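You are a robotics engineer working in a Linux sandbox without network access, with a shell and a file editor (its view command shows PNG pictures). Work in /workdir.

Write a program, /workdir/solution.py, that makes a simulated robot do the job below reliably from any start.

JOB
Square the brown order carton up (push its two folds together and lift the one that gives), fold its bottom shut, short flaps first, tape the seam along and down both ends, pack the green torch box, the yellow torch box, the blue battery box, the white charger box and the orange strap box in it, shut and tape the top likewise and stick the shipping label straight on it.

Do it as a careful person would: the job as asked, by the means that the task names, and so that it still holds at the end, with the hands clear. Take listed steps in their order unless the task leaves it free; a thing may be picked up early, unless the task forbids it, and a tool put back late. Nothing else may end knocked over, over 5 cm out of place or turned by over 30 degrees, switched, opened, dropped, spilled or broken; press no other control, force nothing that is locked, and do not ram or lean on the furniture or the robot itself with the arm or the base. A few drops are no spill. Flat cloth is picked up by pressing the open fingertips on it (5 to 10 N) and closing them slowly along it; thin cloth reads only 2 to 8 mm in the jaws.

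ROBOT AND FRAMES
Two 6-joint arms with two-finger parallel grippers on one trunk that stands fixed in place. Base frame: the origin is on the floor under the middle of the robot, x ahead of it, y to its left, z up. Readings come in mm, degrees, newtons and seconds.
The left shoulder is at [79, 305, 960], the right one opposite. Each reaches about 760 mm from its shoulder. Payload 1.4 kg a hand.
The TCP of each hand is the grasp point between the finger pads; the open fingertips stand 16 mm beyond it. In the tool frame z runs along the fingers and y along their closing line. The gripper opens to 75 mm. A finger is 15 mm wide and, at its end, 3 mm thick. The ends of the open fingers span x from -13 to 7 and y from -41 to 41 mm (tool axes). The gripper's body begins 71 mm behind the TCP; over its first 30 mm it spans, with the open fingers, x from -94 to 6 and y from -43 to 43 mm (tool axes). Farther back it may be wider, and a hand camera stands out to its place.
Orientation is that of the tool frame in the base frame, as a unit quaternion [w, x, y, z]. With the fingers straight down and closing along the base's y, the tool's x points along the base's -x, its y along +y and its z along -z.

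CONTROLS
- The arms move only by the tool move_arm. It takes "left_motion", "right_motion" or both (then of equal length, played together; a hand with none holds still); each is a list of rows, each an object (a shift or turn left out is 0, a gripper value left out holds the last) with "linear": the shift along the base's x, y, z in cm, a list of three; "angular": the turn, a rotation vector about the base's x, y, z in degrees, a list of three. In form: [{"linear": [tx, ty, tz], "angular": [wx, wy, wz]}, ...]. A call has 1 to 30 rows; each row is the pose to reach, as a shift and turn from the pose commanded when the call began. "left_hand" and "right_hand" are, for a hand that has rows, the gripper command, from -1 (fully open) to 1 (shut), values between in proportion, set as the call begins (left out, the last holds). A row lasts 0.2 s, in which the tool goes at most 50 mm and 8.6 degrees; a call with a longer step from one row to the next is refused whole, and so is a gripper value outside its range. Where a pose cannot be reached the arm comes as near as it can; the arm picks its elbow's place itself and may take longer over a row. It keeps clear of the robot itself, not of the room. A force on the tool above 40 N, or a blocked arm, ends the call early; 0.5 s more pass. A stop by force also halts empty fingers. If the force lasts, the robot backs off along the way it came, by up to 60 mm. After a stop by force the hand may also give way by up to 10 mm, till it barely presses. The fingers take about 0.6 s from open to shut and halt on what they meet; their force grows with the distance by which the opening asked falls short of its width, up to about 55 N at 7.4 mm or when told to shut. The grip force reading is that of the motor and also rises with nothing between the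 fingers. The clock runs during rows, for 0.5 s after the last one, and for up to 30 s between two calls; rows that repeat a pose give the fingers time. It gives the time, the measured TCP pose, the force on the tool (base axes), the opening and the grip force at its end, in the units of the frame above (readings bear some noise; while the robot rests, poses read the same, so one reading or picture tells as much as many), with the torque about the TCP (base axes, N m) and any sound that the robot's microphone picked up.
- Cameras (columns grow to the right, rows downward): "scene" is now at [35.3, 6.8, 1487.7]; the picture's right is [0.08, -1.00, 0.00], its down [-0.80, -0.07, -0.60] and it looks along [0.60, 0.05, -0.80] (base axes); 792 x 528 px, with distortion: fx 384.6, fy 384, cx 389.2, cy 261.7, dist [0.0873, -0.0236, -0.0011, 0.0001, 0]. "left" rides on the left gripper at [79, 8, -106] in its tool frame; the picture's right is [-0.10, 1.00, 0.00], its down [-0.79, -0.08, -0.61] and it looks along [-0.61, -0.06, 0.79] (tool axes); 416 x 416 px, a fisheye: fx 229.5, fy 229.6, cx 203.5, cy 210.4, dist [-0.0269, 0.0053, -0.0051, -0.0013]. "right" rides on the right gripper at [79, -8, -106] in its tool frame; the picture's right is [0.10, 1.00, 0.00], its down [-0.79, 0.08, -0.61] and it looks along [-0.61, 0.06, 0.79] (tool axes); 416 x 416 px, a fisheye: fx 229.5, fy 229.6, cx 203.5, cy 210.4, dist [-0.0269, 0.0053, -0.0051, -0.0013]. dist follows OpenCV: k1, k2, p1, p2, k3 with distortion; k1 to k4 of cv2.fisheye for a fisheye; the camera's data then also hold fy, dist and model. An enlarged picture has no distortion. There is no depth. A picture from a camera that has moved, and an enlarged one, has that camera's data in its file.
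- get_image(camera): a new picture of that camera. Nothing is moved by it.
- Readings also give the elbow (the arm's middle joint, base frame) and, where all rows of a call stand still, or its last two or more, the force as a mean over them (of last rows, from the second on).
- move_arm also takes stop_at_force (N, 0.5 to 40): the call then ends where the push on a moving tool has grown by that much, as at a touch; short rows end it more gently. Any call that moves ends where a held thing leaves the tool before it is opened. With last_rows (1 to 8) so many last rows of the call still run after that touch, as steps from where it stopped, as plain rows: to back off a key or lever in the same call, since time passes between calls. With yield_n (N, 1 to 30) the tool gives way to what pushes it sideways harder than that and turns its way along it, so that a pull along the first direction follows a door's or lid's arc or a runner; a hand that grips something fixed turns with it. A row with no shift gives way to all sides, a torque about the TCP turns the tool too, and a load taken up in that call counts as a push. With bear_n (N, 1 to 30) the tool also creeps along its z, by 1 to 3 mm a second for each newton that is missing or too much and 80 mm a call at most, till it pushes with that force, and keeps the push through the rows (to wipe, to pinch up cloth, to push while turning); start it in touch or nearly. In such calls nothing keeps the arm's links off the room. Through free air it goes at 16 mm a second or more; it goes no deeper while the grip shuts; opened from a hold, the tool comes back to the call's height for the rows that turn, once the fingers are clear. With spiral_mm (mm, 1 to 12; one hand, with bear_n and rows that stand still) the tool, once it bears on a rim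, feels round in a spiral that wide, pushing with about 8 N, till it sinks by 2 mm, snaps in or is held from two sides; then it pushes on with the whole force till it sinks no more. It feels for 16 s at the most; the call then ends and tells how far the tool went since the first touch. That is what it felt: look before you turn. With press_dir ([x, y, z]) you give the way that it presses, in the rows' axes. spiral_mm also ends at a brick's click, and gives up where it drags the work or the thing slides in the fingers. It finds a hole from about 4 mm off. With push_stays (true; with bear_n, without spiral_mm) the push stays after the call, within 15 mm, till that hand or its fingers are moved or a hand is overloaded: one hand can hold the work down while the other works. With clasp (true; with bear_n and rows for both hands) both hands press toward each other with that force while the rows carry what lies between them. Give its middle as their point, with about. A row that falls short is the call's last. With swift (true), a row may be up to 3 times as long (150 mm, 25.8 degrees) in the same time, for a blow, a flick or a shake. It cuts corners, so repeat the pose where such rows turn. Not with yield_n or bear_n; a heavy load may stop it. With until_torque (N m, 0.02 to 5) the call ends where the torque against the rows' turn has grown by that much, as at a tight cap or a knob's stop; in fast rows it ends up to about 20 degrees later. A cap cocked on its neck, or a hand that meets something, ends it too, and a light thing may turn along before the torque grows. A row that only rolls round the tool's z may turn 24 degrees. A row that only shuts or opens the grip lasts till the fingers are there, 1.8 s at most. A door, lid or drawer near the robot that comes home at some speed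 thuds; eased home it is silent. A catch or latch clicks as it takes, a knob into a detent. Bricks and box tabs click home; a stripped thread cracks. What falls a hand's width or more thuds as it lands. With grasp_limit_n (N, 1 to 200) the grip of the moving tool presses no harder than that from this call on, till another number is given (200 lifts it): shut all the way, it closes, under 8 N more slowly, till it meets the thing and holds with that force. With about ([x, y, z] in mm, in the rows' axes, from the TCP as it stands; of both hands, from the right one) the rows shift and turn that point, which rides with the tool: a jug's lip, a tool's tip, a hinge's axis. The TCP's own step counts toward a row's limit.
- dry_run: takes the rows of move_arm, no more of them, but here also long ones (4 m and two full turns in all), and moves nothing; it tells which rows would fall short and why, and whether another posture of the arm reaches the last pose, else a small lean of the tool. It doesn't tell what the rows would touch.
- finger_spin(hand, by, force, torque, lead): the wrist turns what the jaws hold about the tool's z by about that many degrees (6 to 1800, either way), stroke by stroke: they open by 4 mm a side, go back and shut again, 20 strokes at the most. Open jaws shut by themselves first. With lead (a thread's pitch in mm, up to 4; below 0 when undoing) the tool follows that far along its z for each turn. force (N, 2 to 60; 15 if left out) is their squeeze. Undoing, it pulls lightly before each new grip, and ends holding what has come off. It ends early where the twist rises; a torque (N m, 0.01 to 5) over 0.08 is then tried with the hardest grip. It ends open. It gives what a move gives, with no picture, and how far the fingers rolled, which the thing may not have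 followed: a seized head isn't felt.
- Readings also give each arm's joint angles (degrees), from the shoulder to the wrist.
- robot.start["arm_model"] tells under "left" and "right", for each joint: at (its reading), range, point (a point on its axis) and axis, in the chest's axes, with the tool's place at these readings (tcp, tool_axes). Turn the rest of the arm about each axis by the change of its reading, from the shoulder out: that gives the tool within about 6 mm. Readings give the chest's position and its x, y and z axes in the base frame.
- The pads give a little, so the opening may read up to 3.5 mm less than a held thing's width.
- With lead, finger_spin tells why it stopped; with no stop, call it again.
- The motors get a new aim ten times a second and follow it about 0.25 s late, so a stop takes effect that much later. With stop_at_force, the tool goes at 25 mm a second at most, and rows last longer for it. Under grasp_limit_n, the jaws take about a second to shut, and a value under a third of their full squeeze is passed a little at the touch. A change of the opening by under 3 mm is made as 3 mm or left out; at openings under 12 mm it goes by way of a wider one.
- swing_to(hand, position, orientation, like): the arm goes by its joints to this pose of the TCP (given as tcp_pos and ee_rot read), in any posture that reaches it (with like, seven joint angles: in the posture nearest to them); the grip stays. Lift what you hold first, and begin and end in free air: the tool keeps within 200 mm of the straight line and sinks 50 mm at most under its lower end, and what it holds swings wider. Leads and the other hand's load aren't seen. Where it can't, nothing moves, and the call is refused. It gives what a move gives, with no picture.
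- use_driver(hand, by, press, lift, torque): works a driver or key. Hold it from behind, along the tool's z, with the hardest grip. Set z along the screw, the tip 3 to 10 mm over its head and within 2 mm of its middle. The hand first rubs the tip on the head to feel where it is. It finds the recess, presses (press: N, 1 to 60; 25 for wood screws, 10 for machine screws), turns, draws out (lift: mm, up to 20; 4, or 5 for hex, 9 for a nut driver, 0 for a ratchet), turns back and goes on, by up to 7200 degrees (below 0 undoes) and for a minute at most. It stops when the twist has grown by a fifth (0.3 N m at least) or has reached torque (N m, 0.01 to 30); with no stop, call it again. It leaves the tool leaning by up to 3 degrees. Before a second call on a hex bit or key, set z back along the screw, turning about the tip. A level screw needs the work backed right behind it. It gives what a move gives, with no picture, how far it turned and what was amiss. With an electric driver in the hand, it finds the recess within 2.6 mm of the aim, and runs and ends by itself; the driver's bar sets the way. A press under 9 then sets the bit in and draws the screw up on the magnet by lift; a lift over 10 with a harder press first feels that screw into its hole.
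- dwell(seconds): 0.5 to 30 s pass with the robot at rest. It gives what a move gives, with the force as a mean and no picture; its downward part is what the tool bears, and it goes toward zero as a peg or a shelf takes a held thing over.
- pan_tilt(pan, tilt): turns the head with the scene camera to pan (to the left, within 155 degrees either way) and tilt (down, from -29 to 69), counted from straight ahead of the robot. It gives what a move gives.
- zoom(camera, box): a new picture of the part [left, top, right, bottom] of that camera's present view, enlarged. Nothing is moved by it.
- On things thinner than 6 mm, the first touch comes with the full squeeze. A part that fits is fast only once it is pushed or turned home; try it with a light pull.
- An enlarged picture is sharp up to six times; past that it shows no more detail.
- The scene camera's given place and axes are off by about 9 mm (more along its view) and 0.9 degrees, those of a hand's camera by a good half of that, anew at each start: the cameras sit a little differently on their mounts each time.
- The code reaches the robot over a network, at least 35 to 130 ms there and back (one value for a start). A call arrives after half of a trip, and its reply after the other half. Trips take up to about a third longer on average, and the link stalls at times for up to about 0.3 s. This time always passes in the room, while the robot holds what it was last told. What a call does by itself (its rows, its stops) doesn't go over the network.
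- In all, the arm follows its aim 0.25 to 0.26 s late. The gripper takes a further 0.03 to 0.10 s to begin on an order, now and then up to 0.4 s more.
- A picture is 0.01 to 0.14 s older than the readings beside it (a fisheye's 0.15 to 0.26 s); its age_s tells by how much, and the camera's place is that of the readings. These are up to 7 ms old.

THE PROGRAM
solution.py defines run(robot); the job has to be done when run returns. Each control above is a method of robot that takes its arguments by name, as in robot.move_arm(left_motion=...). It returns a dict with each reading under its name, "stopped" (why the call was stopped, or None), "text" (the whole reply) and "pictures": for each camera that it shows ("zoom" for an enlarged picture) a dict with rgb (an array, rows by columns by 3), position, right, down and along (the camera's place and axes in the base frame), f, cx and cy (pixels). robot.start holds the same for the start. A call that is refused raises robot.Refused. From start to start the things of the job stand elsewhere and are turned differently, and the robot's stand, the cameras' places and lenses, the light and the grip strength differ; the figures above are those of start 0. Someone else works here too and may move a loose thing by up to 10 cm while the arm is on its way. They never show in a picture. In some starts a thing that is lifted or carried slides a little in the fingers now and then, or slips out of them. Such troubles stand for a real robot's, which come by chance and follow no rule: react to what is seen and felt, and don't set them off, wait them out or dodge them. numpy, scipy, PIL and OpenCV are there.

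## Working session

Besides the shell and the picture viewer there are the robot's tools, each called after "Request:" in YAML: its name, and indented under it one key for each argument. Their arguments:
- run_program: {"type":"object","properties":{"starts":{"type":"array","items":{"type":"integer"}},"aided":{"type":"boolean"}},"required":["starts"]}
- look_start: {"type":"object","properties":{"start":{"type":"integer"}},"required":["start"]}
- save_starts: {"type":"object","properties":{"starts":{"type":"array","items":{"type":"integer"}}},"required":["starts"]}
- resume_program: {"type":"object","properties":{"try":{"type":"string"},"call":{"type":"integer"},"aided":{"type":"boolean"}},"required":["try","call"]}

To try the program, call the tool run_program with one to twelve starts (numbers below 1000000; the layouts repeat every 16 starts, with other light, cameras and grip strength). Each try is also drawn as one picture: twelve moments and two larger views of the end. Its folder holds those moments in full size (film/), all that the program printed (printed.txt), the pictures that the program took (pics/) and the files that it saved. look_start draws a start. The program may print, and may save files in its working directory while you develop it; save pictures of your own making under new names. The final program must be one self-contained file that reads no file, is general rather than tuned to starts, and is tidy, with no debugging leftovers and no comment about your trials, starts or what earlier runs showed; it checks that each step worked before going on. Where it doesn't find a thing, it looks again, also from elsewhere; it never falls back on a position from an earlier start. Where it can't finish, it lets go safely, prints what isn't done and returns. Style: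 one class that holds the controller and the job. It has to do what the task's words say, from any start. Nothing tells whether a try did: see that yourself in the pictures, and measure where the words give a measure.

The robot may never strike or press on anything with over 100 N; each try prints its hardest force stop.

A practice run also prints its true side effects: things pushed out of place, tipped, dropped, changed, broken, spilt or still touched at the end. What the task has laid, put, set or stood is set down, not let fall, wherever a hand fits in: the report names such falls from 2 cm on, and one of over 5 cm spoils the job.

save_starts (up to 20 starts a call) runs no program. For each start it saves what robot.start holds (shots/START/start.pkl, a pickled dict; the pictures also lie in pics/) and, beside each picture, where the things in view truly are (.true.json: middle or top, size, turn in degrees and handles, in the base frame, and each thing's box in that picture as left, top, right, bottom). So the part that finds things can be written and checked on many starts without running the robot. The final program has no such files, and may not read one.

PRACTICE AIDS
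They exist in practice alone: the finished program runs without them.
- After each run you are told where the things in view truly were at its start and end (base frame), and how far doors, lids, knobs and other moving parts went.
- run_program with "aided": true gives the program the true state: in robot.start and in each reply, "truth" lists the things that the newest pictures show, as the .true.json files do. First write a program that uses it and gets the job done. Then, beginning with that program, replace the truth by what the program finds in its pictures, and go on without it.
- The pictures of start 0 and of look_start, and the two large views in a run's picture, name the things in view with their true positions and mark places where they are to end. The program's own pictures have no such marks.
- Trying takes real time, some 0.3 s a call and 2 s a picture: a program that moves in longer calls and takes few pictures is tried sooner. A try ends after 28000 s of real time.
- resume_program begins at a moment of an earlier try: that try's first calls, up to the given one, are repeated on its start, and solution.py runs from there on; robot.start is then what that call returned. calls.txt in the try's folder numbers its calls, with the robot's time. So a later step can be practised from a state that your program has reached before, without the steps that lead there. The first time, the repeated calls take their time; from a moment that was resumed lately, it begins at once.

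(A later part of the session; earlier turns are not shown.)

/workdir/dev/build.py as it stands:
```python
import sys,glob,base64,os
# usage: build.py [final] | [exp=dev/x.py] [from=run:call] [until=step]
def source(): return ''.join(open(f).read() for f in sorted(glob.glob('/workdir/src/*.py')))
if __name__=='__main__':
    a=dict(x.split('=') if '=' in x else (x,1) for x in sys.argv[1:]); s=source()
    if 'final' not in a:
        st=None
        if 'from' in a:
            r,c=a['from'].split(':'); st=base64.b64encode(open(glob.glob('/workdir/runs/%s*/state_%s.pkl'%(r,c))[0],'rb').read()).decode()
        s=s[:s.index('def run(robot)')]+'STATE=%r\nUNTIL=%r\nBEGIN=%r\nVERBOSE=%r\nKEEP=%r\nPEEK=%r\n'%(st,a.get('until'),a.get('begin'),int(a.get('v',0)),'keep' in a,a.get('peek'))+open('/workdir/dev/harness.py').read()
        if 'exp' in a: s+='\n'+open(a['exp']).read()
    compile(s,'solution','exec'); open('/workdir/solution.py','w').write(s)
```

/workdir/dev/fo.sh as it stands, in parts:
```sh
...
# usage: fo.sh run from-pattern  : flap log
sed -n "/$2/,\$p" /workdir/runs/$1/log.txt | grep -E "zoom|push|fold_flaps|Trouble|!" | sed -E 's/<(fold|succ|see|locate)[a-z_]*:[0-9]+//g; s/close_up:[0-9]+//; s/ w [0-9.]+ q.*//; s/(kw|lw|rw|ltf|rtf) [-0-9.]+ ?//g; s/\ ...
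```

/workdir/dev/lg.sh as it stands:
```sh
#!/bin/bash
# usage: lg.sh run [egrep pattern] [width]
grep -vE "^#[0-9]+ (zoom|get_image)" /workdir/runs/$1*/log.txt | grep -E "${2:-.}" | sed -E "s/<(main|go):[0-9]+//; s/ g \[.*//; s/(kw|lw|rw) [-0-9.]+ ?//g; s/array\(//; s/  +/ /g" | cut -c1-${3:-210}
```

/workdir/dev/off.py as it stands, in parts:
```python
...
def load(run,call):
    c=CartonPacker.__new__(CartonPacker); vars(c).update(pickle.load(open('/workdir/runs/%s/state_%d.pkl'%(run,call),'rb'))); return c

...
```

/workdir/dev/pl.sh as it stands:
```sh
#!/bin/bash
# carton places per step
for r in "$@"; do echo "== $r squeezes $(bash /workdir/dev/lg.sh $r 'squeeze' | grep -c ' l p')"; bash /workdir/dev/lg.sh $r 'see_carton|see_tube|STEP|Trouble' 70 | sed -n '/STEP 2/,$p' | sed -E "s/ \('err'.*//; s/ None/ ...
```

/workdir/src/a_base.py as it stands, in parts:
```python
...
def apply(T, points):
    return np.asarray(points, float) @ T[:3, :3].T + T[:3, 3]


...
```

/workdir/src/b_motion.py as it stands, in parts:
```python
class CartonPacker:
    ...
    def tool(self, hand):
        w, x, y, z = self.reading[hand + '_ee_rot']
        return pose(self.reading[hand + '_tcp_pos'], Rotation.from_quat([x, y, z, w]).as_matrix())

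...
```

Request:
run_program:
  starts: [31,24,18,26]
  aided: true

```text
start 31: the program ran to its end; ended at 893 s after 279 calls; force stops 0; side effects: none; picture: runs/137_start31/film.png
truly, at the start (base frame, mm): brown order carton middle [336.0, 176.0, 742.0], turned -98.0 degrees; green torch box middle [603.0, 442.0, 776.0], turned -92.0 degrees; brown order carton inside top [295.0, 182.0, 833.0], turned -98.0 degrees; yellow torch box middle [513.0, 445.0, 776.0], turned -92.0 degrees; blue battery box middle [435.0, 500.0, 759.0], turned -92.0 degrees; white charger box middle [431.0, 396.0, 765.0], turned -92.0 degrees; orange strap box middle [363.0, 450.0, 760.0], turned -92.0 degrees; shipping label middle [493.0, -369.0, 823.0], turned -87.0 degrees; brown order carton back wall middle [312.0, -2.0, 752.0], turned to 178.0 degrees (shut 90.0, open 0.0); brown order carton back bottom flap middle [219.0, 11.0, 752.0], turned to 0.0 degrees (shut 90.0, open 0.0); brown order carton back top flap middle [405.0, -15.0, 752.0], turned to 0.0 degrees (shut 90.0, open 0.0); brown order carton front bottom flap middle [243.0, 189.0, 742.0], turned to 0.0 degrees (shut 90.0, open 0.0); brown order carton left wall middle [341.0, 211.0, 749.0], turned to 2.0 degrees (shut 90.0, open 0.0); brown order carton left bottom flap middle [252.0, 224.0, 749.0], turned to 0.0 degrees (shut 90.0, open 0.0); brown order carton front top flap middle [429.0, 164.0, 742.0], turned to 0.0 degrees (shut 90.0, open 0.0); brown order carton left top flap middle [430.0, 199.0, 749.0], turned to 0.0 degrees (shut 90.0, open 0.0)
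truly, at the end (base frame, mm): brown order carton middle [331.0, 160.0, 742.0], turned -96.0 degrees; green torch box middle [603.0, 442.0, 776.0], turned -92.0 degrees; brown order carton inside top [289.0, 165.0, 833.0], turned -96.0 degrees; yellow torch box middle [513.0, 445.0, 776.0], turned -92.0 degrees; blue battery box middle [435.0, 500.0, 759.0], turned -92.0 degrees; white charger box middle [431.0, 396.0, 765.0], turned -92.0 degrees; orange strap box middle [363.0, 450.0, 760.0], turned -92.0 degrees; shipping label middle [493.0, -369.0, 823.0], turned -87.0 degrees; red tape gun middle [344.0, -369.0, 777.0], turned -89.0 degrees
truly, parts that move: brown order carton back wall turns from 90 (shut) to 0 (open) degrees: 178 at the start, 149.4 to 178 on the way, 177.5 at the end; brown order carton back bottom flap turns from 90 (shut) to 0 (open) degrees: 0 at the start, -1.3 to 7 on the way, 0 at the end; brown order carton back top flap turns from 90 (shut) to 0 (open) degrees: 0 at the start, 0 to 0.1 on the way, 0.1 at the end; brown order carton front bottom flap turns from 90 (shut) to 0 (open) degrees: 0 at the start, 0 to 7.2 on the way, 0.9 at the end; brown order carton left wall turns from 90 (shut) to 0 (open) degrees: 2 at the start, 2 to 30.6 on the way, 2.5 at the end; brown order carton left bottom flap turns from 90 (shut) to 0 (open) degrees: 0 at the start, -6 to 0 on the way, -1 at the end; brown order carton front top flap turns from 90 (shut) to 0 (open) degrees: 0 at the start, 0 to 0 on the way, 0 at the end; brown order carton left top flap turns from 90 (shut) to 0 (open) degrees: 0 at the start, 0 to 0.1 on the way, 0.1 at the end
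#98 Trouble ('the carton did not open') pop:1157<square_up:1171
Trouble in trying to square the carton up: the carton did not open
#152 Trouble ('the carton did not open') pop:1157<square_up:1171
Trouble in trying to square the carton up: the carton did not open
#206 Trouble ('the carton did not open') pop:1157<square_up:1171
Trouble in trying to square the carton up: the carton did not open
#273 Trouble ('the carton did not open') pop:1157<square_up:1171
Trouble in trying to square the carton up: the carton did not open
Not done: square the carton up; stand it bottom up; fold the bottom shut; tape the bottom; tip it over; stand it upright; pack the boxes; fold the top shut; tape the top; put the tape gun back; lay the label on the carton; rub the label down
#277 END step 2 t=890 cpu=17

start 24: the program ran to its end; ended at 1170 s after 559 calls; force stops 0; side effects: od label is still touched; picture: runs/137_start24/film.png
truly, at the start (base frame, mm): green torch box middle [645.0, 503.0, 776.0], turned -95.0 degrees; brown order carton inside top [377.0, 236.0, 833.0], turned -95.0 degrees; yellow torch box middle [555.0, 511.0, 776.0], turned -95.0 degrees; blue battery box middle [480.0, 570.0, 759.0], turned -95.0 degrees; white charger box middle [471.0, 467.0, 765.0], turned -95.0 degrees; orange strap box middle [405.0, 525.0, 760.0], turned -95.0 degrees; shipping label middle [470.0, -363.0, 823.0], turned -90.0 degrees; brown order carton back bottom flap middle [310.0, 61.0, 752.0], turned to 0.0 degrees (shut 90.0, open 0.0); brown order carton left bottom flap middle [333.0, 275.0, 749.0], turned to 0.0 degrees (shut 90.0, open 0.0); brown order carton back wall middle [404.0, 53.0, 752.0], turned to 178.0 degrees (shut 90.0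, open 0.0); brown order carton left wall middle [422.0, 267.0, 749.0], turned to 2.0 degrees (shut 90.0, open 0.0); brown order carton front bottom flap middle [326.0, 240.0, 742.0], turned to 0.0 degrees (shut 90.0, open 0.0); brown order carton left top flap middle [512.0, 259.0, 749.0], turned to 0.0 degrees (shut 90.0, open 0.0); brown order carton back top flap middle [497.0, 45.0, 752.0], turned to 0.0 degrees (shut 90.0, open 0.0); red tape gun middle [403.0, -208.0, 777.0], turned 0.0 degrees; order board middle [525.0, 514.0, 744.0], turned -95.0 degrees
truly, at the end (base frame, mm): brown order carton middle [540.0, 0.0, 790.0], turned -91.0 degrees; green torch box middle [510.0, 8.0, 775.0], turned -91.0 degrees; brown order carton inside top [448.0, 1.0, 748.0], turned -91.0 degrees; yellow torch box middle [386.0, 23.0, 775.0], turned -91.0 degrees; blue battery box middle [447.0, -47.0, 758.0], turned 91.0 degrees; white charger box middle [450.0, 48.0, 764.0], turned 90.0 degrees; orange strap box middle [447.0, -45.0, 781.0], turned 91.0 degrees; shipping label middle [127.0, -574.0, 990.0], turned -62.0 degrees
truly, parts that move: brown order carton back bottom flap turns from 90 (shut) to 0 (open) degrees: 0 at the start, -16.9 to 90.3 on the way, 90 at the end; brown order carton left bottom flap turns from 90 (shut) to 0 (open) degrees: 0 at the start, 0 to 104.8 on the way, 89.7 at the end; brown order carton back wall turns from 90 (shut) to 0 (open) degrees: 178 at the start, 45 to 178 on the way, 89 at the end; brown order carton left wall turns from 90 (shut) to 0 (open) degrees: 2 at the start, 2 to 135 on the way, 91 at the end; brown order carton front bottom flap turns from 90 (shut) to 0 (open) degrees: 0 at the start, -12.8 to 90.3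 on the way, 90 at the end; brown order carton left top flap turns from 90 (shut) to 0 (open) degrees: 0 at the start, 0 to 99.5 on the way, 89.8 at the end; brown order carton back top flap turns from 90 (shut) to 0 (open) degrees: 0 at the start, -13 to 90.3 on the way, 90 at the end; brown order carton front top flap turns from 90 (shut) to 0 (open) degrees: 0 at the start, -15.4 to 90.3 on the way, 90.1 at the end
#236 ! take_box:1764<pack_box:1837 ['stopped in row 6 (left hand): the held thing left the tool; the commanded pose is now the measured one']
#238 Trouble ('stopped in row 6 (left hand): the held thing left the tool; the commanded pose is now the measured one') take_box:1764<pack_box:1837<pack:1863
Trouble in trying to pack the boxes: stopped in row 6 (left hand): the held thing left the tool; the commanded pose is now the measured one
#251 ! take_box:1764<pack_box:1837 ['stopped in row 6 (left hand): the held thing left the tool; the commanded pose is now the measured one']
#253 Trouble ('stopped in row 6 (left hand): the held thing left the tool; the commanded pose is now the measured one') take_box:1764<pack_box:1837<pack:1863
Trouble in trying to pack the boxes: stopped in row 6 (left hand): the held thing left the tool; the commanded pose is now the measured one
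#523 Trouble ('the label does not lie on the carton') rub_label:1944
Trouble in trying to rub the label down: the label does not lie on the carton
#533 Trouble ('the label does not lie on the carton') rub_label:1944
Trouble in trying to rub the label down: the label does not lie on the carton
#543 Trouble ('the label does not lie on the carton') rub_label:1944
Trouble in trying to rub the label down: the label does not lie on the carton
#553 Trouble ('the label does not lie on the carton') rub_label:1944
Trouble in trying to rub the label down: the label does not lie on the carton
Not done: rub the label down
#557 END step 13 t=1167 cpu=63

start 18: the program ran to its end; ended at 290 s after 164 calls; force stops 0; side effects: od carton is still touched; picture: runs/137_start18/film.png
truly, at the start (base frame, mm): green torch box middle [382.0, 493.0, 776.0], turned 100.0 degrees; brown order carton inside top [408.0, 226.0, 833.0], turned -80.0 degrees; yellow torch box middle [471.0, 509.0, 776.0], turned 100.0 degrees; blue battery box middle [559.0, 472.0, 759.0], turned 100.0 degrees; white charger box middle [540.0, 575.0, 765.0], turned 100.0 degrees; orange strap box middle [618.0, 536.0, 760.0], turned 100.0 degrees; shipping label middle [568.0, -322.0, 823.0], turned -95.0 degrees; brown order carton back bottom flap middle [388.0, 40.0, 752.0], turned to 0.0 degrees (shut 90.0, open 0.0); brown order carton back wall middle [480.0, 56.0, 752.0], turned to 178.0 degrees (shut 90.0, open 0.0); brown order carton front bottom flap middle [357.0, 217.0, 742.0], turned to 0.0 degrees (shut 90.0, open 0.0); brown order carton left bottom flap middle [355.0, 252.0, 749.0], turned to 0.0 degrees (shut 90.0, open 0.0); brown order carton left wall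 middle [443.0, 268.0, 749.0], turned to 2.0 degrees (shut 90.0, open 0.0); brown order carton back top flap middle [573.0, 72.0, 752.0], turned to 0.0 degrees (shut 90.0, open 0.0); red tape gun middle [515.0, -161.0, 777.0], turned -5.0 degrees; brown order carton front top flap middle [542.0, 249.0, 742.0], turned to 0.0 degrees (shut 90.0, open 0.0); order board middle [500.0, 515.0, 744.0], turned 100.0 degrees
truly, at the end (base frame, mm): brown order carton middle [223.0, 210.0, 874.0], turned -120.0 degrees; green torch box middle [382.0, 493.0, 776.0], turned 100.0 degrees; brown order carton inside top [301.0, 165.0, 919.0], turned -120.0 degrees; yellow torch box middle [471.0, 509.0, 776.0], turned 100.0 degrees; blue battery box middle [559.0, 472.0, 759.0], turned 100.0 degrees; white charger box middle [540.0, 575.0, 765.0], turned 100.0 degrees; orange strap box middle [618.0, 536.0, 760.0], turned 100.0 degrees; shipping label middle [568.0, -322.0, 823.0], turned -95.0 degrees; brown order carton front bottom flap middle [239.0, 200.0, 963.0], turned to 27.9 degrees (shut 90.0, open 0.0); brown order carton left bottom flap middle [341.0, 235.0, 925.0], turned to 86.0 degrees (shut 90.0, open 0.0); brown order carton left wall middle [365.0, 274.0, 878.0], turned to 89.4 degrees (shut 90.0, open 0.0)
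truly, parts that move: brown order carton back bottom flap turns from 90 (shut) to 0 (open) degrees: 0 at the start, -14.7 to 37.5 on the way, 17.8 at the end; brown order carton back wall turns from 90 (shut) to 0 (open) degrees: 178 at the start, 45.2 to 178 on the way, 90.6 at the end; brown order carton front bottom flap turns from 90 (shut) to 0 (open) degrees: 0 at the start, -12.5 to 56.9 on the way, 27.9 at the end; brown order carton left bottom flap turns from 90 (shut) to 0 (open) degrees: 0 at the start, 0 to 105 on the way, 86 at the end; brown order carton left wall turns from 90 (shut) to 0 (open) degrees: 2 at the start, 2 to 134.8 on the way, 89.4 at the end; brown order carton back top flap turns from 90 (shut) to 0 (open) degrees: 0 at the start, 0 to 7.3 on the way, 1.1 at the end; brown order carton front top flap turns from 90 (shut) to 0 (open) degrees: 0 at the start, -7.1 to 1.3 on the way, -7.1 at the end; brown order carton left top flap turns from 90 (shut) to 0 (open) degrees: 0 at the start, -1.8 to 1.3 on the way, -1.8 at the end
#114 ! push:1313<fold_long_flap:1321 ['stopped in row 4 (left hand): the held thing left the tool; the commanded pose is now the measured one']
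#130 Trouble ('a long flap does not go down') fold_long_flap:1325<fold_far_flap:1338<fold_flaps:1409
Trouble in trying to fold the bottom shut: a long flap does not go down
#139 ! travel:827<reach_for:1116 ["left hand out of reach, approached as far as the arm can: row 8 (row 8: the arm would meet the robot's body; short by 17.0 mm and 2.0 degrees)"]
#140 ! travel:827<reach_for:1116 ["left hand out of reach, approached as far as the arm can: row 1 (row 1: the arm would meet the robot's body; short by 33.0 mm and 4.0 degrees)"]
#142 Trouble ('an arm cannot go where it should') travel:827<reach_for:1116<carry_carton:1234<slide_carton:1252<fold_flaps:1398
Trouble in trying to fold the bottom shut: an arm cannot go where it should
#148 ! travel:827<reach_for:1116 ["left hand out of reach, approached as far as the arm can: row 8 (row 8: the arm would meet the robot's body; short by 31.0 mm and 5.0 degrees)"]
#150 Trouble ('an arm cannot go where it should') travel:827<reach_for:1116<carry_carton:1234<slide_carton:1252<fold_flaps:1398
Trouble in trying to fold the bottom shut: an arm cannot go where it should
#156 ! travel:827<reach_for:1116 ["left hand out of reach, approached as far as the arm can: row 8 (row 8: the arm would meet the robot's body; short by 31.0 mm and 5.0 degrees)"]
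#158 Trouble ('an arm cannot go where it should') travel:827<reach_for:1116<carry_carton:1234<slide_carton:1252<fold_flaps:1398
Trouble in trying to fold the bottom shut: an arm cannot go where it should
Not done: fold the bottom shut; tape the bottom; tip it over; stand it upright; pack the boxes; fold the top shut; tape the top; put the tape gun back; lay the label on the carton; rub the label down
#162 END step 4 t=287 cpu=24

start 26: the program ran to its end; ended at 1348 s after 630 calls; force stops 1, the hardest at 40 N; side effects: none; picture: runs/137_start26/film.png
truly, at the start (base frame, mm): green torch box middle [430.0, 571.0, 776.0], turned 71.0 degrees; brown order carton inside top [461.0, 220.0, 833.0], turned -78.0 degrees; yellow torch box middle [515.0, 542.0, 776.0], turned 71.0 degrees; blue battery box middle [574.0, 467.0, 759.0], turned 71.0 degrees; white charger box middle [608.0, 565.0, 765.0], turned 71.0 degrees; orange strap box middle [657.0, 493.0, 760.0], turned 71.0 degrees; shipping label middle [631.0, -324.0, 823.0], turned -91.0 degrees; brown order carton back bottom flap middle [448.0, 33.0, 752.0], turned to 0.0 degrees (shut 90.0, open 0.0); brown order carton left bottom flap middle [407.0, 244.0, 749.0], turned to 0.0 degrees (shut 90.0, open 0.0); brown order carton front bottom flap middle [411.0, 209.0, 742.0], turned to 0.0 degrees (shut 90.0, open 0.0); brown order carton left wall middle [495.0, 263.0, 749.0], turned to 2.0 degrees (shut 90.0, open 0.0); order board middle [544.0, 532.0, 744.0], turned 71.0 degrees; brown order carton back wall middle [540.0, 53.0, 752.0], turned to 178.0 degrees (shut 90.0, open 0.0); brown order carton left top flap middle [583.0, 282.0, 749.0], turned to 0.0 degrees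 (shut 90.0, open 0.0); brown order carton front top flap middle [594.0, 248.0, 742.0], turned to 0.0 degrees (shut 90.0, open 0.0); red tape gun middle [568.0, -167.0, 777.0], turned -1.0 degrees
truly, at the end (base frame, mm): brown order carton middle [546.0, 41.0, 790.0], turned -89.0 degrees; green torch box middle [516.0, 30.0, 775.0], turned -89.0 degrees; brown order carton inside top [454.0, 39.0, 748.0], turned -89.0 degrees; yellow torch box middle [393.0, 15.0, 775.0], turned -89.0 degrees; blue battery box middle [456.0, -12.0, 758.0], turned -87.0 degrees; white charger box middle [453.0, 80.0, 764.0], turned 90.0 degrees; orange strap box middle [456.0, -13.0, 781.0], turned -85.0 degrees; shipping label middle [631.0, -324.0, 823.0], turned -91.0 degrees
truly, parts that move: brown order carton back bottom flap turns from 90 (shut) to 0 (open) degrees: 0 at the start, -15.2 to 90.3 on the way, 90 at the end; brown order carton left bottom flap turns from 90 (shut) to 0 (open) degrees: 0 at the start, 0 to 105.7 on the way, 89.7 at the end; brown order carton front bottom flap turns from 90 (shut) to 0 (open) degrees: 0 at the start, -13.5 to 90.3 on the way, 90 at the end; brown order carton left wall turns from 90 (shut) to 0 (open) degrees: 2 at the start, 2 to 135 on the way, 88.6 at the end; brown order carton back wall turns from 90 (shut) to 0 (open) degrees: 178 at the start, 45 to 178 on the way, 91.4 at the end; brown order carton left top flap turns from 90 (shut) to 0 (open) degrees: 0 at the start, 0 to 97.8 on the way, 90 at the end; brown order carton front top flap turns from 90 (shut) to 0 (open) degrees: 0 at the start, -14.1 to 90.3 on the way, 90.2 at the end; brown order carton back top flap turns from 90 (shut) to 0 (open) degrees: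 0 at the start, -13 to 90.3 on the way, 90.2 at the end
#296 ! draw_nearer:1725<take_box:1752 ['stopped in row 4 (left hand): the force on the tool passed its limit at 40 N (the readings are from after the stop); the commanded pose is now the measured one']
#298 Trouble ('stopped in row 4 (left hand): the force on the tool passed its limit at 40 N (the readings are from after the stop); the commanded pose is now the measured one') draw_nearer:1725<take_box:1752<pack_box:1837<pack:1863
Trouble in trying to pack the boxes: stopped in row 4 (left hand): the force on the tool passed its limit at 40 N (the readings are from after the stop); the commanded pose is now the measured one
#439 Trouble ('the tape does not stick') tape_along:1611<tape_seam:1656
Trouble in trying to tape the top: the tape does not stick
#504 Trouble ('the tape has a gap') tape_seam:1670
Trouble in trying to tape the top: the tape has a gap
#564 Trouble ('the tape has a gap') tape_seam:1670
Trouble in trying to tape the top: the tape has a gap
#624 Trouble ('the tape has a gap') tape_seam:1670
Trouble in trying to tape the top: the tape has a gap
Not done: tape the top; put the tape gun back; lay the label on the carton; rub the label down
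#628 END step 10 t=1345 cpu=74
```

```bash
cd /workdir && cat src/f_pack.py src/g_label.py
```

```text
    # ------------------------------------------------------------ packing

    def plan_grip(self, colour, B, offset, obstacles):
        """The most upright way to take a box at B: the tool's pose, its lean along the box and its opening. None if there is none."""
        size = GOODS[colour]
        opening = min(FULL_OPENING, size[1] + 26)
        tilts = np.linspace(-1, 1, 9) * (20 if colour in TORCHES else 12)
        options = sorted(itertools.product((0, 180), (0, -7, 7, -14, 14), tilts), key=lambda option: abs(option[1]) + abs(option[2]))
        grips = np.array([B @ pose(R=rot(Z, flip)) @ box_grip(size, offset, lean, tilt) for flip, lean, tilt in options])
        rooms = [self.room('left', poses, obstacles, opening) + 6 for poses in (grips, grips @ pose(-55 * Z))]
        margins = [solve('left', poses)[1] for poses in (shifted(grips, -15 * Z), shifted(grips, 25 * Z) @ pose(-45 * Z))]
        for wanted in (4, 1):
            for T, (_, lean, _), room in zip(grips, options, np.min(rooms + margins, 0)):
                if room > wanted:
                    return T, lean, opening
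        return None

    def shift_to_reach(self, colour, offset):
        B = self.poses[colour]
        inward = unit((LEFT_SHOULDER - B[:3, 3]) * (1, 1, 0))
        distances = (distance for distance in range(0, 150, 10) if self.plan_grip(colour, shifted(B, distance * inward), offset, []))
        return (next(distances, 150) + (15 if colour in TORCHES else 35)) * inward

    def make_way(self, colour, shift):
        """Draw nearer the boxes that a box's shift would leave no room for a finger beside."""
        B, distance = self.poses[colour], np.linalg.norm(shift)
        shares = np.linspace(0, 1, int(distance / 4) + 2)
        swept = placed(shifted(B, shares[:, None] * shift), box_beads(GOODS[colour]))
        for other in TORCHES if colour in TORCHES else SMALL_GOODS:
            if other in self.solids and (self.poses[other] - B)[:3, 3] @ shift > 25 * distance:
                tight = gap_to_solids(swept, self.solids[other], floor=0) < 22
                if tight[:-2].any():
                    self.draw_nearer(other, (1.1 - shares[tight.argmax()]) * shift)

    def draw_nearer(self, colour, shift):
        """Hook the shut fingers behind a box and slide it toward the robot. A box out of their reach is drawn a little by its top."""
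        self.make_way(colour, shift)
        self.see_box(colour)
        B, size, outward = self.poses[colour], np.array(GOODS[colour]), -unit(shift)
        edge = np.min(size[:2] / 2 / (np.abs(outward @ B[:3, :2]) + 1e-6))
        obstacles, options = self.obstacles(colour, 'order board'), []
        for beyond, slant, side in itertools.product((9, 5, 0, -5), range(20, 72, 4), (1, -1)):
            tip = B[:3, 3] + (edge + beyond) * outward + (size[2] / 2 - max(0, beyond) / 2) * Z
            T = at_tip(tip, frame(outward * np.tan(np.radians(slant)) - Z, side * np.cross(Z, outward)))
            room = self.room('left', np.array([T, shifted(T, 30 * Z), shifted(T, shift / 3)]), obstacles, 0).min()
            options.append((min(room, 6) + beyond - 0.1 * slant - 99 * (room < -3), beyond, T, tip))
        merit, beyond, T, tip = max(options, key=lambda option: option[0])
        if merit < -50:
            raise RuntimeError(f'the {colour} box is out of reach')
        if beyond < 5:
            shift = -outward * min(np.linalg.norm(shift), size[1] * 0.6)
        self.travel(left=shifted(T, 30 * Z), grip={'left': 0})
        self.go(left=[T, loaded('left', T, (-3.5 * Z, tip))], step=10, rest=2)
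        self.go(left=[loaded('left', shifted(T, share * shift), (-3.5 * Z - 2.5 * outward, tip + share * shift)) for share in (0, 1)], step=10)
        self.go(left=[shifted(T, shift + 5 * outward + height * Z) for height in (0, 50)], step=20)
        self.set_box(colour, shifted(B, shift))
        self.park('left')
        self.see_box(colour)

    def close_on(self, colour, T):
        """Bring the open jaws down round a box and shut them. The height of a small box's grip is felt from what it lies on."""
        size, up = GOODS[colour], -T[:3, 2]
        if colour in TORCHES:
            if self.descend('left', T, 45 * up) > 16:
                return False
        else:
            rise = size[2] - 11 - self.opening['left'] / 2 * abs(T[2, 1])
            higher = self.descend('left', shifted(T, -rise * up), (rise + 35) * up, beyond=12)
            self.go(left=shifted(T, (higher + 2) * up), step=8, rest=2)
        self.grip('left', 0, rest=8, grasp_limit_n=BOX_SQUEEZE)
        return self.width('left') > min(size) - 6

    def take_box(self, colour, offset):
        """Returns the tool's lean along the box."""
        size, misses = GOODS[colour], 0
        for _ in range(10):
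            view = self.see_box(colour)
            B = self.poses[colour]
            plan = self.plan_grip(colour, B, offset, self.obstacles(colour, 'order board', *(SMALL_GOODS if colour in TORCHES else ())))
            if plan is None:
                self.draw_nearer(colour, self.shift_to_reach(colour, offset))
                continue
            T, lean, opening = plan
            T = shifted(T, (0, 9, -9)[misses % 3] * B[:3, 1])
            self.travel(left=T @ pose(-55 * Z), grip={'left': opening})
            if self.box_has_moved(colour, view):
                self.park('left')
                continue
            if self.close_on(colour, T):
                self.load['left'] = placed(inverse(box_grip(size, offset, lean)), box_beads(size))
                self.box_taken_at = self.tool('left')
                del self.solids[colour]
                self.go(left=[shifted(T, 15 * Z), shifted(T, 25 * Z) @ pose(-45 * Z)], step=15)
                return lean
            misses += 1
            self.grip('left', opening)
            self.go(left=T @ pose(-55 * Z))
            self.park('left')
        raise RuntimeError(f'the {colour} box could not be taken')

    def put_box_back(self):
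        T = self.box_taken_at
        self.travel(left=shifted(T, 25 * Z) @ pose(-45 * Z), step=28)
        self.go(left=[shifted(T, 15 * Z), T], step=10, rest=3)
        self.load['left'] = None
        self.grip('left', min(self.width('left') + 16, FULL_OPENING))
        self.go(left=T @ pose(-55 * Z))

    def floor(self):
        """Frame in the middle of the upright carton's floor, with x along the carton and y toward the robot."""
        return level(*self.place, TABLE + 2 * CARD + 0.5) @ pose(R=rot(Z, 90))

    def entry(self, T):
        """The way down between the flaps, in the middle of the carton, toward the tool's pose T."""
        floor = self.floor()
        middle = shifted(T, -0.7 * floor[:3, 1] * (floor[:3, 1] @ (T - floor)[:3, 3]) - T[2, 3] * Z)
        return [within_reach('left', shifted(middle, height * Z), -floor[:3, 0]) for height in (1000, 960, 920, 885)]

    def roomiest(self, poses):
        """Of the left tool's poses in the carton, the one that keeps the hand and wrist farthest from the flaps."""
        beads = self.beads('left', solve('left', np.array(poses))[0], 45)[:, UPPER_BEADS:]
        high = np.flatnonzero(beads[0, :, 2] > TABLE + DEPTH)
        return poses[gap_to_solids(beads[:, high], self.carton_at()).argmax()]

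    def set_in(self, T, beyond, gap):
        """Set the left hand's box down in the carton with the tool at about T, and open the jaws by gap."""
        way, across = self.entry(T), self.floor()[:3, 1]
        self.travel(left=way[0], step=30)
        self.go(left=way[1:], step=20, rest=0)
        for shift in (0, 8, -8, 16, -16):
            if self.descend('left', shifted(T, shift * across), 72 * Z, beyond) < 12 + beyond:
                self.go(left=shifted(self.aim['left'], -0.6 * min(self.lag('left')[2] + 3, 0) * Z), step=8)
                self.load['left'] = None
                self.grip('left', self.width('left') + gap)
                if self.width('left') < self.opening['left'] - 1.2:
                    self.grip('left', self.width('left') - 2)
                return
        raise RuntimeError('something is in the way in the carton')

    def push_to_wall(self, side):
        """Feel the top of the torch box just set in, and push it to its wall. Returns the frame of the lane beside it."""
        def fingers(y, z):
            return floor @ at_tip(vec(5, side * y, z), rot(X, -7 * (side < 0)) @ frame(-Z, X))

        floor, (_, width, height) = self.floor(), GOODS['green']
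        outward = side * floor[:3, 1]
        self.go(left=shifted(self.aim['left'], 55 * Z), step=15, rest=0)
        self.grip('left', 0, rest=2)
        higher = self.descend('left', fingers(35, height), 28 * Z, beyond=12)
        if abs(higher) > 18:
            raise RuntimeError('the torch box does not lie flat in the carton')
        floor = shifted(floor, higher * Z)
        self.go(left=fingers(35, height + 20), step=15, rest=0)
        for y in (-8, 0, -16, 8):
            if self.descend('left', fingers(y, height - 22), 42 * Z) < 13:
                self.go(left=shifted(self.aim['left'], (40 - y) * outward), step=6, rest=2)
                face = outward @ (apply(self.tool('left'), (0, 0, 12)) - floor[:3, 3]) + 4
                self.go(left=shifted(self.aim['left'], -20 * outward), step=10, rest=0)
                return shifted(floor, outward * (face - (WIDTH - CARD) / 2 + width))
        raise RuntimeError('the torch boxes lie askew')

    def pack_box(self, colour):
        """The torch boxes go along the walls, blue and white in the lane between them, and orange on top of blue."""
        size, lane = GOODS[colour], None
        side = 1 if colour in ('yellow', 'white') else -1
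        lean = self.take_box(colour, 0 if colour in TORCHES else 18 * side)
        self.see_carton()
        if colour in TORCHES:
            hold = box_grip(size, 0, lean, -7 * (side < 0))
            self.set_in(self.roomiest([self.floor() @ pose((x, 35 * side, size[2] / 2)) @ hold for x in range(-25, 26, 5)]), 12, 12)
            self.packed.append(colour)
            lane = self.push_to_wall(side)
        else:
            # The fingers thicken upward, so they stop short of the floor in order not to wedge in the lane.
            height = {'blue': 36, 'white': 41, 'orange': 53}[colour]
            tcp = self.floor() @ self.middle_lane @ pose((23 * side, 0, height))
            self.set_in(self.roomiest([tcp @ pose(R=rot(Y, lean) @ frame(-Z, X)) for lean in range(-12, 13, 2)]), 0, 5)
            self.packed.append(colour)
        self.go(left=shifted(self.aim['left'], 55 * Z), step=15, rest=2)
        if self.lag('left')[2] > 14:
            self.grip('left', max(0, self.width('left') - 6))
        self.go(left=self.entry(self.aim['left'])[::-1], step=25)
        self.park('left')
        self.see_carton()
        if lane is not None:
            self.middle_lane = inverse(self.floor()) @ lane

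    def pack(self):
        self.park()
        for colour in GOODS:
            if colour not in self.packed:
                self.pack_box(colour)
        self.grip('left', 40, rest=1, grasp_limit_n=200)

    # ------------------------------------------------------------ the label

    def pinching(self, L, pitch, height=0.0):
        """The right hand's pose that has the near end of a label at L between its fingertips."""
        return L @ at_tip(vec(PINCH_DEPTH - LABEL_SIZE[0] / 2, 0, height), rot(Y, pitch) @ rot(X, 90) @ frame(X, -Z))

    def label_at(self, L, profile):
        """The pose near L at which a label with the given profile is seen, and how well it fits there."""
        def model(*place):
            return [label_parts(level(*place, L[2, 3]), profile)]

        view = self.close_up(L[:3, 3], 100)
        scores = [likeness(view, 'white')]
        place = fitted(view, scores, model, vec(*L[:2, 3], heading(L)), (5, 5, 3))
        return level(*place, L[2, 3]), agreement(view, scores, model(*place))

    def take_label(self):
        for _ in range(4):
            self.see_label()
            L = self.poses['label']
            T, back = self.pinching(L, 28, 4), -L[:3, 0]
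            self.travel(right=shifted(T, 50 * back), grip={'right': 28})
            self.see_label()
            if rows_between(L, self.poses['label'], 6, 4) > 1:
                continue
            self.go(right=shifted(T, 18 * back), step=10, rest=2)
            self.go(right=shifted(T, self.lag('right').clip(-8, 8)), step=8, rest=2)
            self.grip('right', 0, rest=6)
            self.go(right=[shifted(T, 12 * back + 8 * Z), shifted(T, 35 * back + 30 * Z), shifted(T, 50 * back + 100 * Z)], step=7, rest=3)
            if self.label_at(shifted(L, 50 * back + 40 * Z), HANGING)[1] > 0.4:
                self.load['right'] = strung(((0, 0, 30), (0, -12, 85), 38))
                return
            self.park('right')
        raise RuntimeError('the label could not be taken')

    def label_place(self):
        """Where the label belongs: lengthwise on the near flap, as the instruction card shows it."""
        return self.rim() @ pose((-45, 0, CARD / 2), rot(Z, 90))

    def lay_label(self):
        """Let the label down on the carton, free end first, and line it up by sight before the fingers leave it."""
        self.see_carton(with_shear=True)
        if self.load['right'] is None:
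            self.take_label()
        self.travel(right=self.pinching(self.label_place(), 22, 85), step=25)
        self.load['right'] = np.zeros((0, 4))  # still held, but no longer masked in pictures
        self.see_carton()
        L = self.label_place()
        for pitch, height, profile, shift, turn in ((22, 22, LANDING, 6, 3), (27, 4, LANDED, 3, 0.6)):
            for _ in range(4):
                self.go(right=self.pinching(L, pitch, height), step=6, rest=3)
                self.see_carton()
                seen, fit = self.label_at(self.label_place(), profile)
                if fit < 0.6:
                    raise RuntimeError('the label is not where the fingers should hold it')
                if rows_between(seen, self.label_place(), shift, turn) < 1:
                    break
                L = self.label_place() @ inverse(seen) @ L
        self.load['right'] = None
        self.grip('right', 12)
        self.go(right=[shifted(self.pinching(L, 27, height), -back * L[:3, 0]) for back, height in ((30, 5), (60, 45))], step=6)

    def rub_label(self):
        """Press the label on in its middle, then rub all over it, line by line."""
        def finger(x, y, force, height=0.0, drag=0.0):
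            tip = apply(L, (x, y, height))
            return loaded('right', at_tip(tip, self.rim()[:3, :3] @ rot(X, 10) @ DOWN), (drag * L[:3, 0] - force * Z, tip))

        def pin(height, force=0.0):
            tip = apply(self.rim(), (0, 108, CARD / 2 + height))
            return loaded('left', over_end('left', tip, 40, 0), (-force * Z, tip))

        self.park('right')
        self.reach_for(lambda: {'left': pin(30)}, self.see_carton, grip={'left': 0})
        self.go(left=[pin(0), pin(0, 9)], step=10)
        self.see_carton()
        L, fit = self.label_at(self.label_place(), FLAT)
        if fit < 0.6:
            raise RuntimeError('the label does not lie on the carton')
        self.travel(right=finger(0, 0, 0, 30), grip={'right': 0})
        for x in (0, 40, -40):
            self.go(right=[finger(x, 0, 0, 12), finger(x, 0, 0), finger(x, 0, 10)], step=8, rest=3)
            self.go(right=[finger(x, 0, 0), finger(x, 0, 0, 12)], step=15, rest=0)
        for y in (0, -15, 15, -29, 29):
            self.go(right=[finger(0, y, 0, 12), finger(0, y, 0), finger(0, y, 6)], step=10, rest=0)
            for side in (1, -1):
                self.go(right=finger(side * 58, y, 6, drag=side * 3.5), step=12)
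            self.go(right=[finger(-58, y, 0), finger(-58, y, 0, 12)], step=15, rest=0)
        self.go([pin(0), pin(40)], finger(-55, 0, 0, 50), step=15)
        self.park()
        self.see_carton(with_shear=True)
        L, fit = self.label_at(self.label_place(), FLAT)
        if fit < 0.6 or rows_between(L, self.label_place(), 12, 3) > 1:
            raise RuntimeError('the label is not straight')
```

```bash
cd /workdir && for r in 136_start31 136_start24 136_start18 136_start16 137_start31 137_start24 137_start18 137_start26; do echo $r $(stat -c '%y' runs/$r/state_0.pkl runs/$r/state_100.pkl runs/$r/log.txt runs/$r/film.png | cut -c12-19); done; for r in 137_start24 137_start26; do grep -c -E "zoom|get_image" runs/$r/log.txt; grep STEP runs/$r/log.txt | sed -E 's/ STEP//; s/ [a-z ]+ t=/@/' | tr '\n' ' '; echo; done; nproc; uptime
```

```text
136_start31 15:45:22 15:51:20 16:01:26 00:00:00
136_start24 15:45:25 15:51:42 16:03:44 00:00:00
136_start18 15:46:13 15:51:58 15:59:40 00:00:00
136_start16 15:46:12 15:52:03 15:58:10 00:00:00
137_start31 16:17:30 16:23:02 16:34:53 00:00:00
137_start24 16:17:29 16:22:51 16:46:54 00:00:00
137_start18 16:17:30 16:22:05 16:24:07 00:00:00
137_start26 16:17:30 16:21:57 16:56:27 00:00:00
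158
#0 0@0 #35 1@18 #49 2@57 #87 3@195 #104 4@233 #165 5@338 #208 6@450 #217 7@475 #226 8@499 #243 8@534 #258 8@561 #387 9@813 #436 10@909 #478 11@1020 #492 12@1048 #517 13@1086 #528 13@1110 #538 13@1128 #548 13@1148 
159
#0 0@0 #35 1@17 #49 2@54 #72 3@114 #81 4@136 #140 5@234 #184 6@345 #193 7@369 #202 8@392 #303 8@582 #357 9@683 #408 10@778 #449 10@880 #509 10@1034 #569 10@1190 
2
 16:58:30 up 12:26,  0 users,  load average: 0.30, 0.13, 0.10
```

```bash
cd /workdir && f(){ sed -n "/^#$2 /,/^#$3 /p" runs/$1/log.txt | sed -E 's/<(_roll|succeeds|pop):[0-9]+//; s/ w [0-9.]+ q.*//; s/  +/ /g; s/squeeze:[0-9]+//' | cut -c1-${4:-120}; }; f 137_start31 59 76 | paste - - | cut -c1-200; echo; f 137_start24 58 72 | paste - - | cut -c1-200;  bash dev/pl.sh 137_start24 137_start18 137_start26 | grep -E "==|S 2"
```

```text
#59 feel_down:753 r p [ 297.4 -144.7 758.4] lag [ 0.1 -1.3 -1.4] F [0.4 0.7 0.4]	#60 feel_down:753 r p [ 297.9 -144.9 756.4] lag [-0.4 -1.1 -2.4] F [-0.5 0.2 2. ]
#61 feel_down:753 r p [ 297.8 -144.7 756.2] lag [-0.3 -1.3 -5.2] F [-0.9 -1.9 4.8]	#62  l p [349.8 302.5 761.1] lag [-15.3 -32.3 1.3] F [-0.3 6.8 1.1]
#62  r p [ 304.2 -127. 757.8] lag [18.3 38.5 12.5] F [-1.1 -8.1 0.5]	#63  l p [350.4 303.5 760.8] lag [-12.6 -28.5 1.5] F [-0.1 5.3 0.7]
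#63  r p [ 301.6 -121.5 806.1] lag [18.6 42.9 13.8] F [-3.6 -9. -1.2]	#64  l p [351.8 272.6 757. ] lag [-23. -31.2 6.7] F [1.4 7. 0.1]
#64  r p [ 303.3 -154.8 809.5] lag [20.4 43. 5.4] F [-1. -8.4 -0.9]	#65  l p [350.6 270. 756.7] lag [-42.1 -58.7 21.2] F [ 1.7 14.2 -0.6]
#65  r p [ 305.9 -149.8 808.5] lag [37.3 86.4 19.4] F [ -1.5 -14.6 -0.4]	#66  l p [352. 273.9 758.1] lag [-21.6 -30.9 5.4] F [0.3 9. 1.5]
#66  r p [ 302.8 -147.2 834.2] lag [20.4 53. 16.5] F [ 0.2 -8.3 -3.4]	#67  l p [350.3 270.5 756.3] lag [-41.8 -59.2 21.6] F [ 3.9 14.1 0.1]
#67  r p [ 306.6 -148.8 810.4] lag [36.6 85.3 17.5] F [ -2.4 -14.2 0.7]	#68  l p [351.4 273.8 757. ] lag [-21. -30.8 6.5] F [0.5 8. 2. ]
#68  r p [ 303.4 -146.9 834.6] lag [19.8 52.6 16.1] F [-0.3 -8.2 -4.3]	#69  l p [350.2 271. 756.4] lag [-41.6 -59.7 21.5] F [ 2.6 14.9 -0.6]
#69  r p [ 308.1 -147.9 810.4] lag [34.9 84.4 17.5] F [ -1.4 -14.4 1.8]	#70  l p [350.8 274.2 756.5] lag [-20.4 -31.2 7. ] F [0.8 7.4 1.6]
#70  r p [ 304.4 -146.3 835.2] lag [18.7 52. 15.5] F [-0.4 -8.8 -4.1]	#71  l p [349.7 270.3 756.4] lag [-41.1 -59. 21.5] F [ 2.9 14.6 -1.4]
#71  r p [ 307.9 -148.7 810.4] lag [35.2 85.3 17.5] F [ -2.3 -14.6 1.6]	#72  l p [350.2 273.6 756.6] lag [-19.7 -30.5 6.9] F [0.7 7.2 2.5]
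#72  r p [ 304.2 -146.7 834.9] lag [18.9 52.5 15.8] F [-0.6 -9.2 -4.6]	#73  l p [349.8 270.1 756. ] lag [-41.2 -58.7 21.9] F [ 0.8 14.7 0.7]
#73  r p [ 308. -148.6 810.8] lag [35.1 85.1 17.1] F [ -2.2 -13.5 1.1]	#74  l p [350.7 273.4 756.4] lag [-20.2 -30.3 7.1] F [-0.2 7.8 2.2]
#74  r p [ 304.6 -147. 834.7] lag [18.4 52.8 15.9] F [-1.5 -7.1 -4.2]	#75  l p [349.4 269.8 756.4] lag [-40.8 -58.5 21.5] F [ 2.4 14.7 -1.6]
#75  r p [ 309.9 -148.3 811.8] lag [33.1 84.8 16.1] F [ -1.3 -13.9 2.7]	#76  l p [349.4 272.5 755.9] lag [-18.8 -29.3 7.6] F [ 1.3 7.1 -1.7]

#58 feel_down:753 l p [434.7 372.6 756.6] lag [-1.2 -0.9 -2.6] F [0.5 0.4 1.7]	#58 feel_down:753 r p [391.2 -92.2 763.1] lag [-1.8 -1.6 -3.3] F [-0.9 -0.5 0.4]
#59 feel_down:753 l p [434. 372. 755.1] lag [-0.5 -0.3 -4.1] F [-1.1 0.8 2.4]	#59 feel_down:753 r p [390.2 -92.7 759.6] lag [-0.8 -1.1 -2.8] F [-2.2 -0.1 2.1]
#60 feel_down:753 r p [390.2 -92.7 759.4] lag [-0.8 -1.1 -5.6] F [0.1 0.3 4.3]	#61  l p [429.2 354.4 756. ] lag [-15.1 -38.3 -0.6] F [ 1.1 6.2 -0.5]
#61  r p [395.4 -70.6 764. ] lag [11.8 41.4 15.5] F [-0.9 -7.8 0.5]	#62  l p [429.1 354.3 755.7] lag [-11.4 -32.3 0.1] F [1.4 6.2 2. ]
#62  r p [395.2 -67.2 811. ] lag [11.1 45.6 15.8] F [-0.9 -6.9 -0.3]	#63  l p [431.6 323.9 754.9] lag [-22.7 -36.7 0.9] F [0.6 8. 4.4]
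#63  r p [397.5 -99.2 814.2] lag [12.1 45.2 8.3] F [-1.7 -8.2 0.3]	#64  l p [430.5 321.5 755.3] lag [-39. -67.3 12.6] F [ 0.7 14.4 3.9]
#64  r p [397.1 -96.8 813.8] lag [22.2 90.7 22.3] F [ -1.8 -14.9 1.7]	#65  l p [431.6 324. 754.9] lag [-21. -34.6 0.9] F [1.9 7.3 2.5]
#65  r p [396.1 -94. 843.1] lag [12.8 56.7 13.1] F [ 0.1 -8.2 0.5]	#66  l p [430.5 321.7 755.1] lag [-39.1 -67.3 12.7] F [ 0.1 14.2 2. ]
#66  r p [398.4 -97.2 814. ] lag [20.9 91.1 22.1] F [ -0.4 -12.8 0.9]	#67  l p [431.6 323.9 754.9] lag [-21. -34.4 0.9] F [-0.5 6.9 2.2]
#67  r p [395.6 -93.6 845.1] lag [13.3 56.2 11.2] F [ 0.6 -7.3 0.4]	#68  l p [430.6 321.6 755.4] lag [-39.2 -67.3 12.4] F [ 1.2 15.8 2.5]
#68  r p [397.2 -97.2 814. ] lag [22.1 91. 22.2] F [ -1.5 -14. 1.8]	#69  l p [431.8 324.2 754.9] lag [-21.2 -34.7 0.9] F [0.6 7.9 3.7]
#69  r p [395.2 -93.8 843.3] lag [13.8 56.4 13. ] F [-0.9 -9. 1. ]	#70  l p [430.7 321.6 755.3] lag [-39.3 -67.3 12.5] F [ 1.1 15.5 2. ]
#70  r p [398.1 -97.1 814.5] lag [21.2 90.9 21.6] F [ -1.8 -13.9 0.5]	#71  l p [431.8 323.9 754.9] lag [-21.2 -34.4 0.8] F [-0.2 7.5 3.6]
#71  r p [398.2 -93.9 844.3] lag [10.7 56.6 11.9] F [-1. -8.6 0.5]	#72  l p [430.8 322. 755.4] lag [-39.3 -67.6 12.4] F [ 1.1 13.5 0.8]
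== 137_start24 squeezes 21
#49 S 2 [412 141 -5.1] 2.0 [412 140 -5.1] 2.0 [416 113 -5.1] 29.2 [416 69 1.4] 94.6 
== 137_start18 squeezes 5
#49 S 2 [467 143 9.8] 2.0 [467 113 10.3] 29.3 [419 54 3.7] 93.5 
== 137_start26 squeezes 5
#49 S 2 [522 139 12. ] 2.0 [522 140 12. ] 2.0 [524 113 12.2] 28.6 [420 55 3.2] 94.6 
```

```bash
cd /workdir && cat > tmp/a7.py <<'EOF'
exec(open('dev/off.py').read())
for run in sys.argv[1:]:
    out=[]
    for l in open('runs/%s/log.txt'%run):
        m=re.match(r'#(\d+) squeeze:\d+<pop:(\d+) r',l)
        if m:
            c=load(run,int(m[1])); out.append('%.0f'%np.linalg.norm(apply(c.tool('left'), (0, 0, 16)) - apply(c.tool('right'), (0, 0, 10)))+('/%.0f'%c.tool('right')[2,3] if len(out)%2==0 else ''))
        if 'Trouble' in l and out: print(run,' '.join(out)); out=[]
        if 'STEP 3' in l: break
    print(run,' '.join(out))
EOF
python3 tmp/a7.py 137_start31 136_start31 137_start24 136_start24 137_start26
```

```text
137_start31 428/758 428 429/810 420 426/834 420 426/835 420 426/835 420 426/835 419 426/835 419 416/843 418 416/842 418 416/843 418 416/844 418 416/843 418 415/844 418 415/845 418 416/844 418 416/844 418 416/843 418 416/843 455
137_start31 428/757 425 426/810 421 426/834 420 426/835 418 416/843 418 416/844 418 416/844 418 416/844 418 416/845 418 416/844 418 416/843 419 416/843 418 416/844 418 416/844 418 415/844 418 416/845 418 416/844 418 415/845 456
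137_start31 428/757 425 426/807 421 424/834 419 417/843 419 418/843 419 418/843 419 418/843 419 417/844 419 418/844 419 417/844 419 418/842 419 418/844 419 418/843 419 418/844 419 418/843 419 418/844 419 418/843 419 418/843 459
137_start31 428/758 425 425/810 420 426/836 418 416/843 418 415/845 418 415/844 418 416/844 418 416/844 418 415/844 418 415/846 418 416/844 418 415/843 418 416/845 418 415/844 418 416/844 418 416/844 418 415/845 418 416/844 457
137_start31 
136_start31 428/758 429 429/809 424 427/847 419 426/847 418 411/858
136_start31 
137_start24 423/764 425 424/814 419 424/843 419 424/845 419 424/843 419 424/844 419 424/843 419 424/843 419 424/842 419 424/843 415 412/847
136_start24 423/764 425 424/814 419 425/857 419 425/859 415 409/860
137_start26 426/757 427 427/812 416 414/839
```

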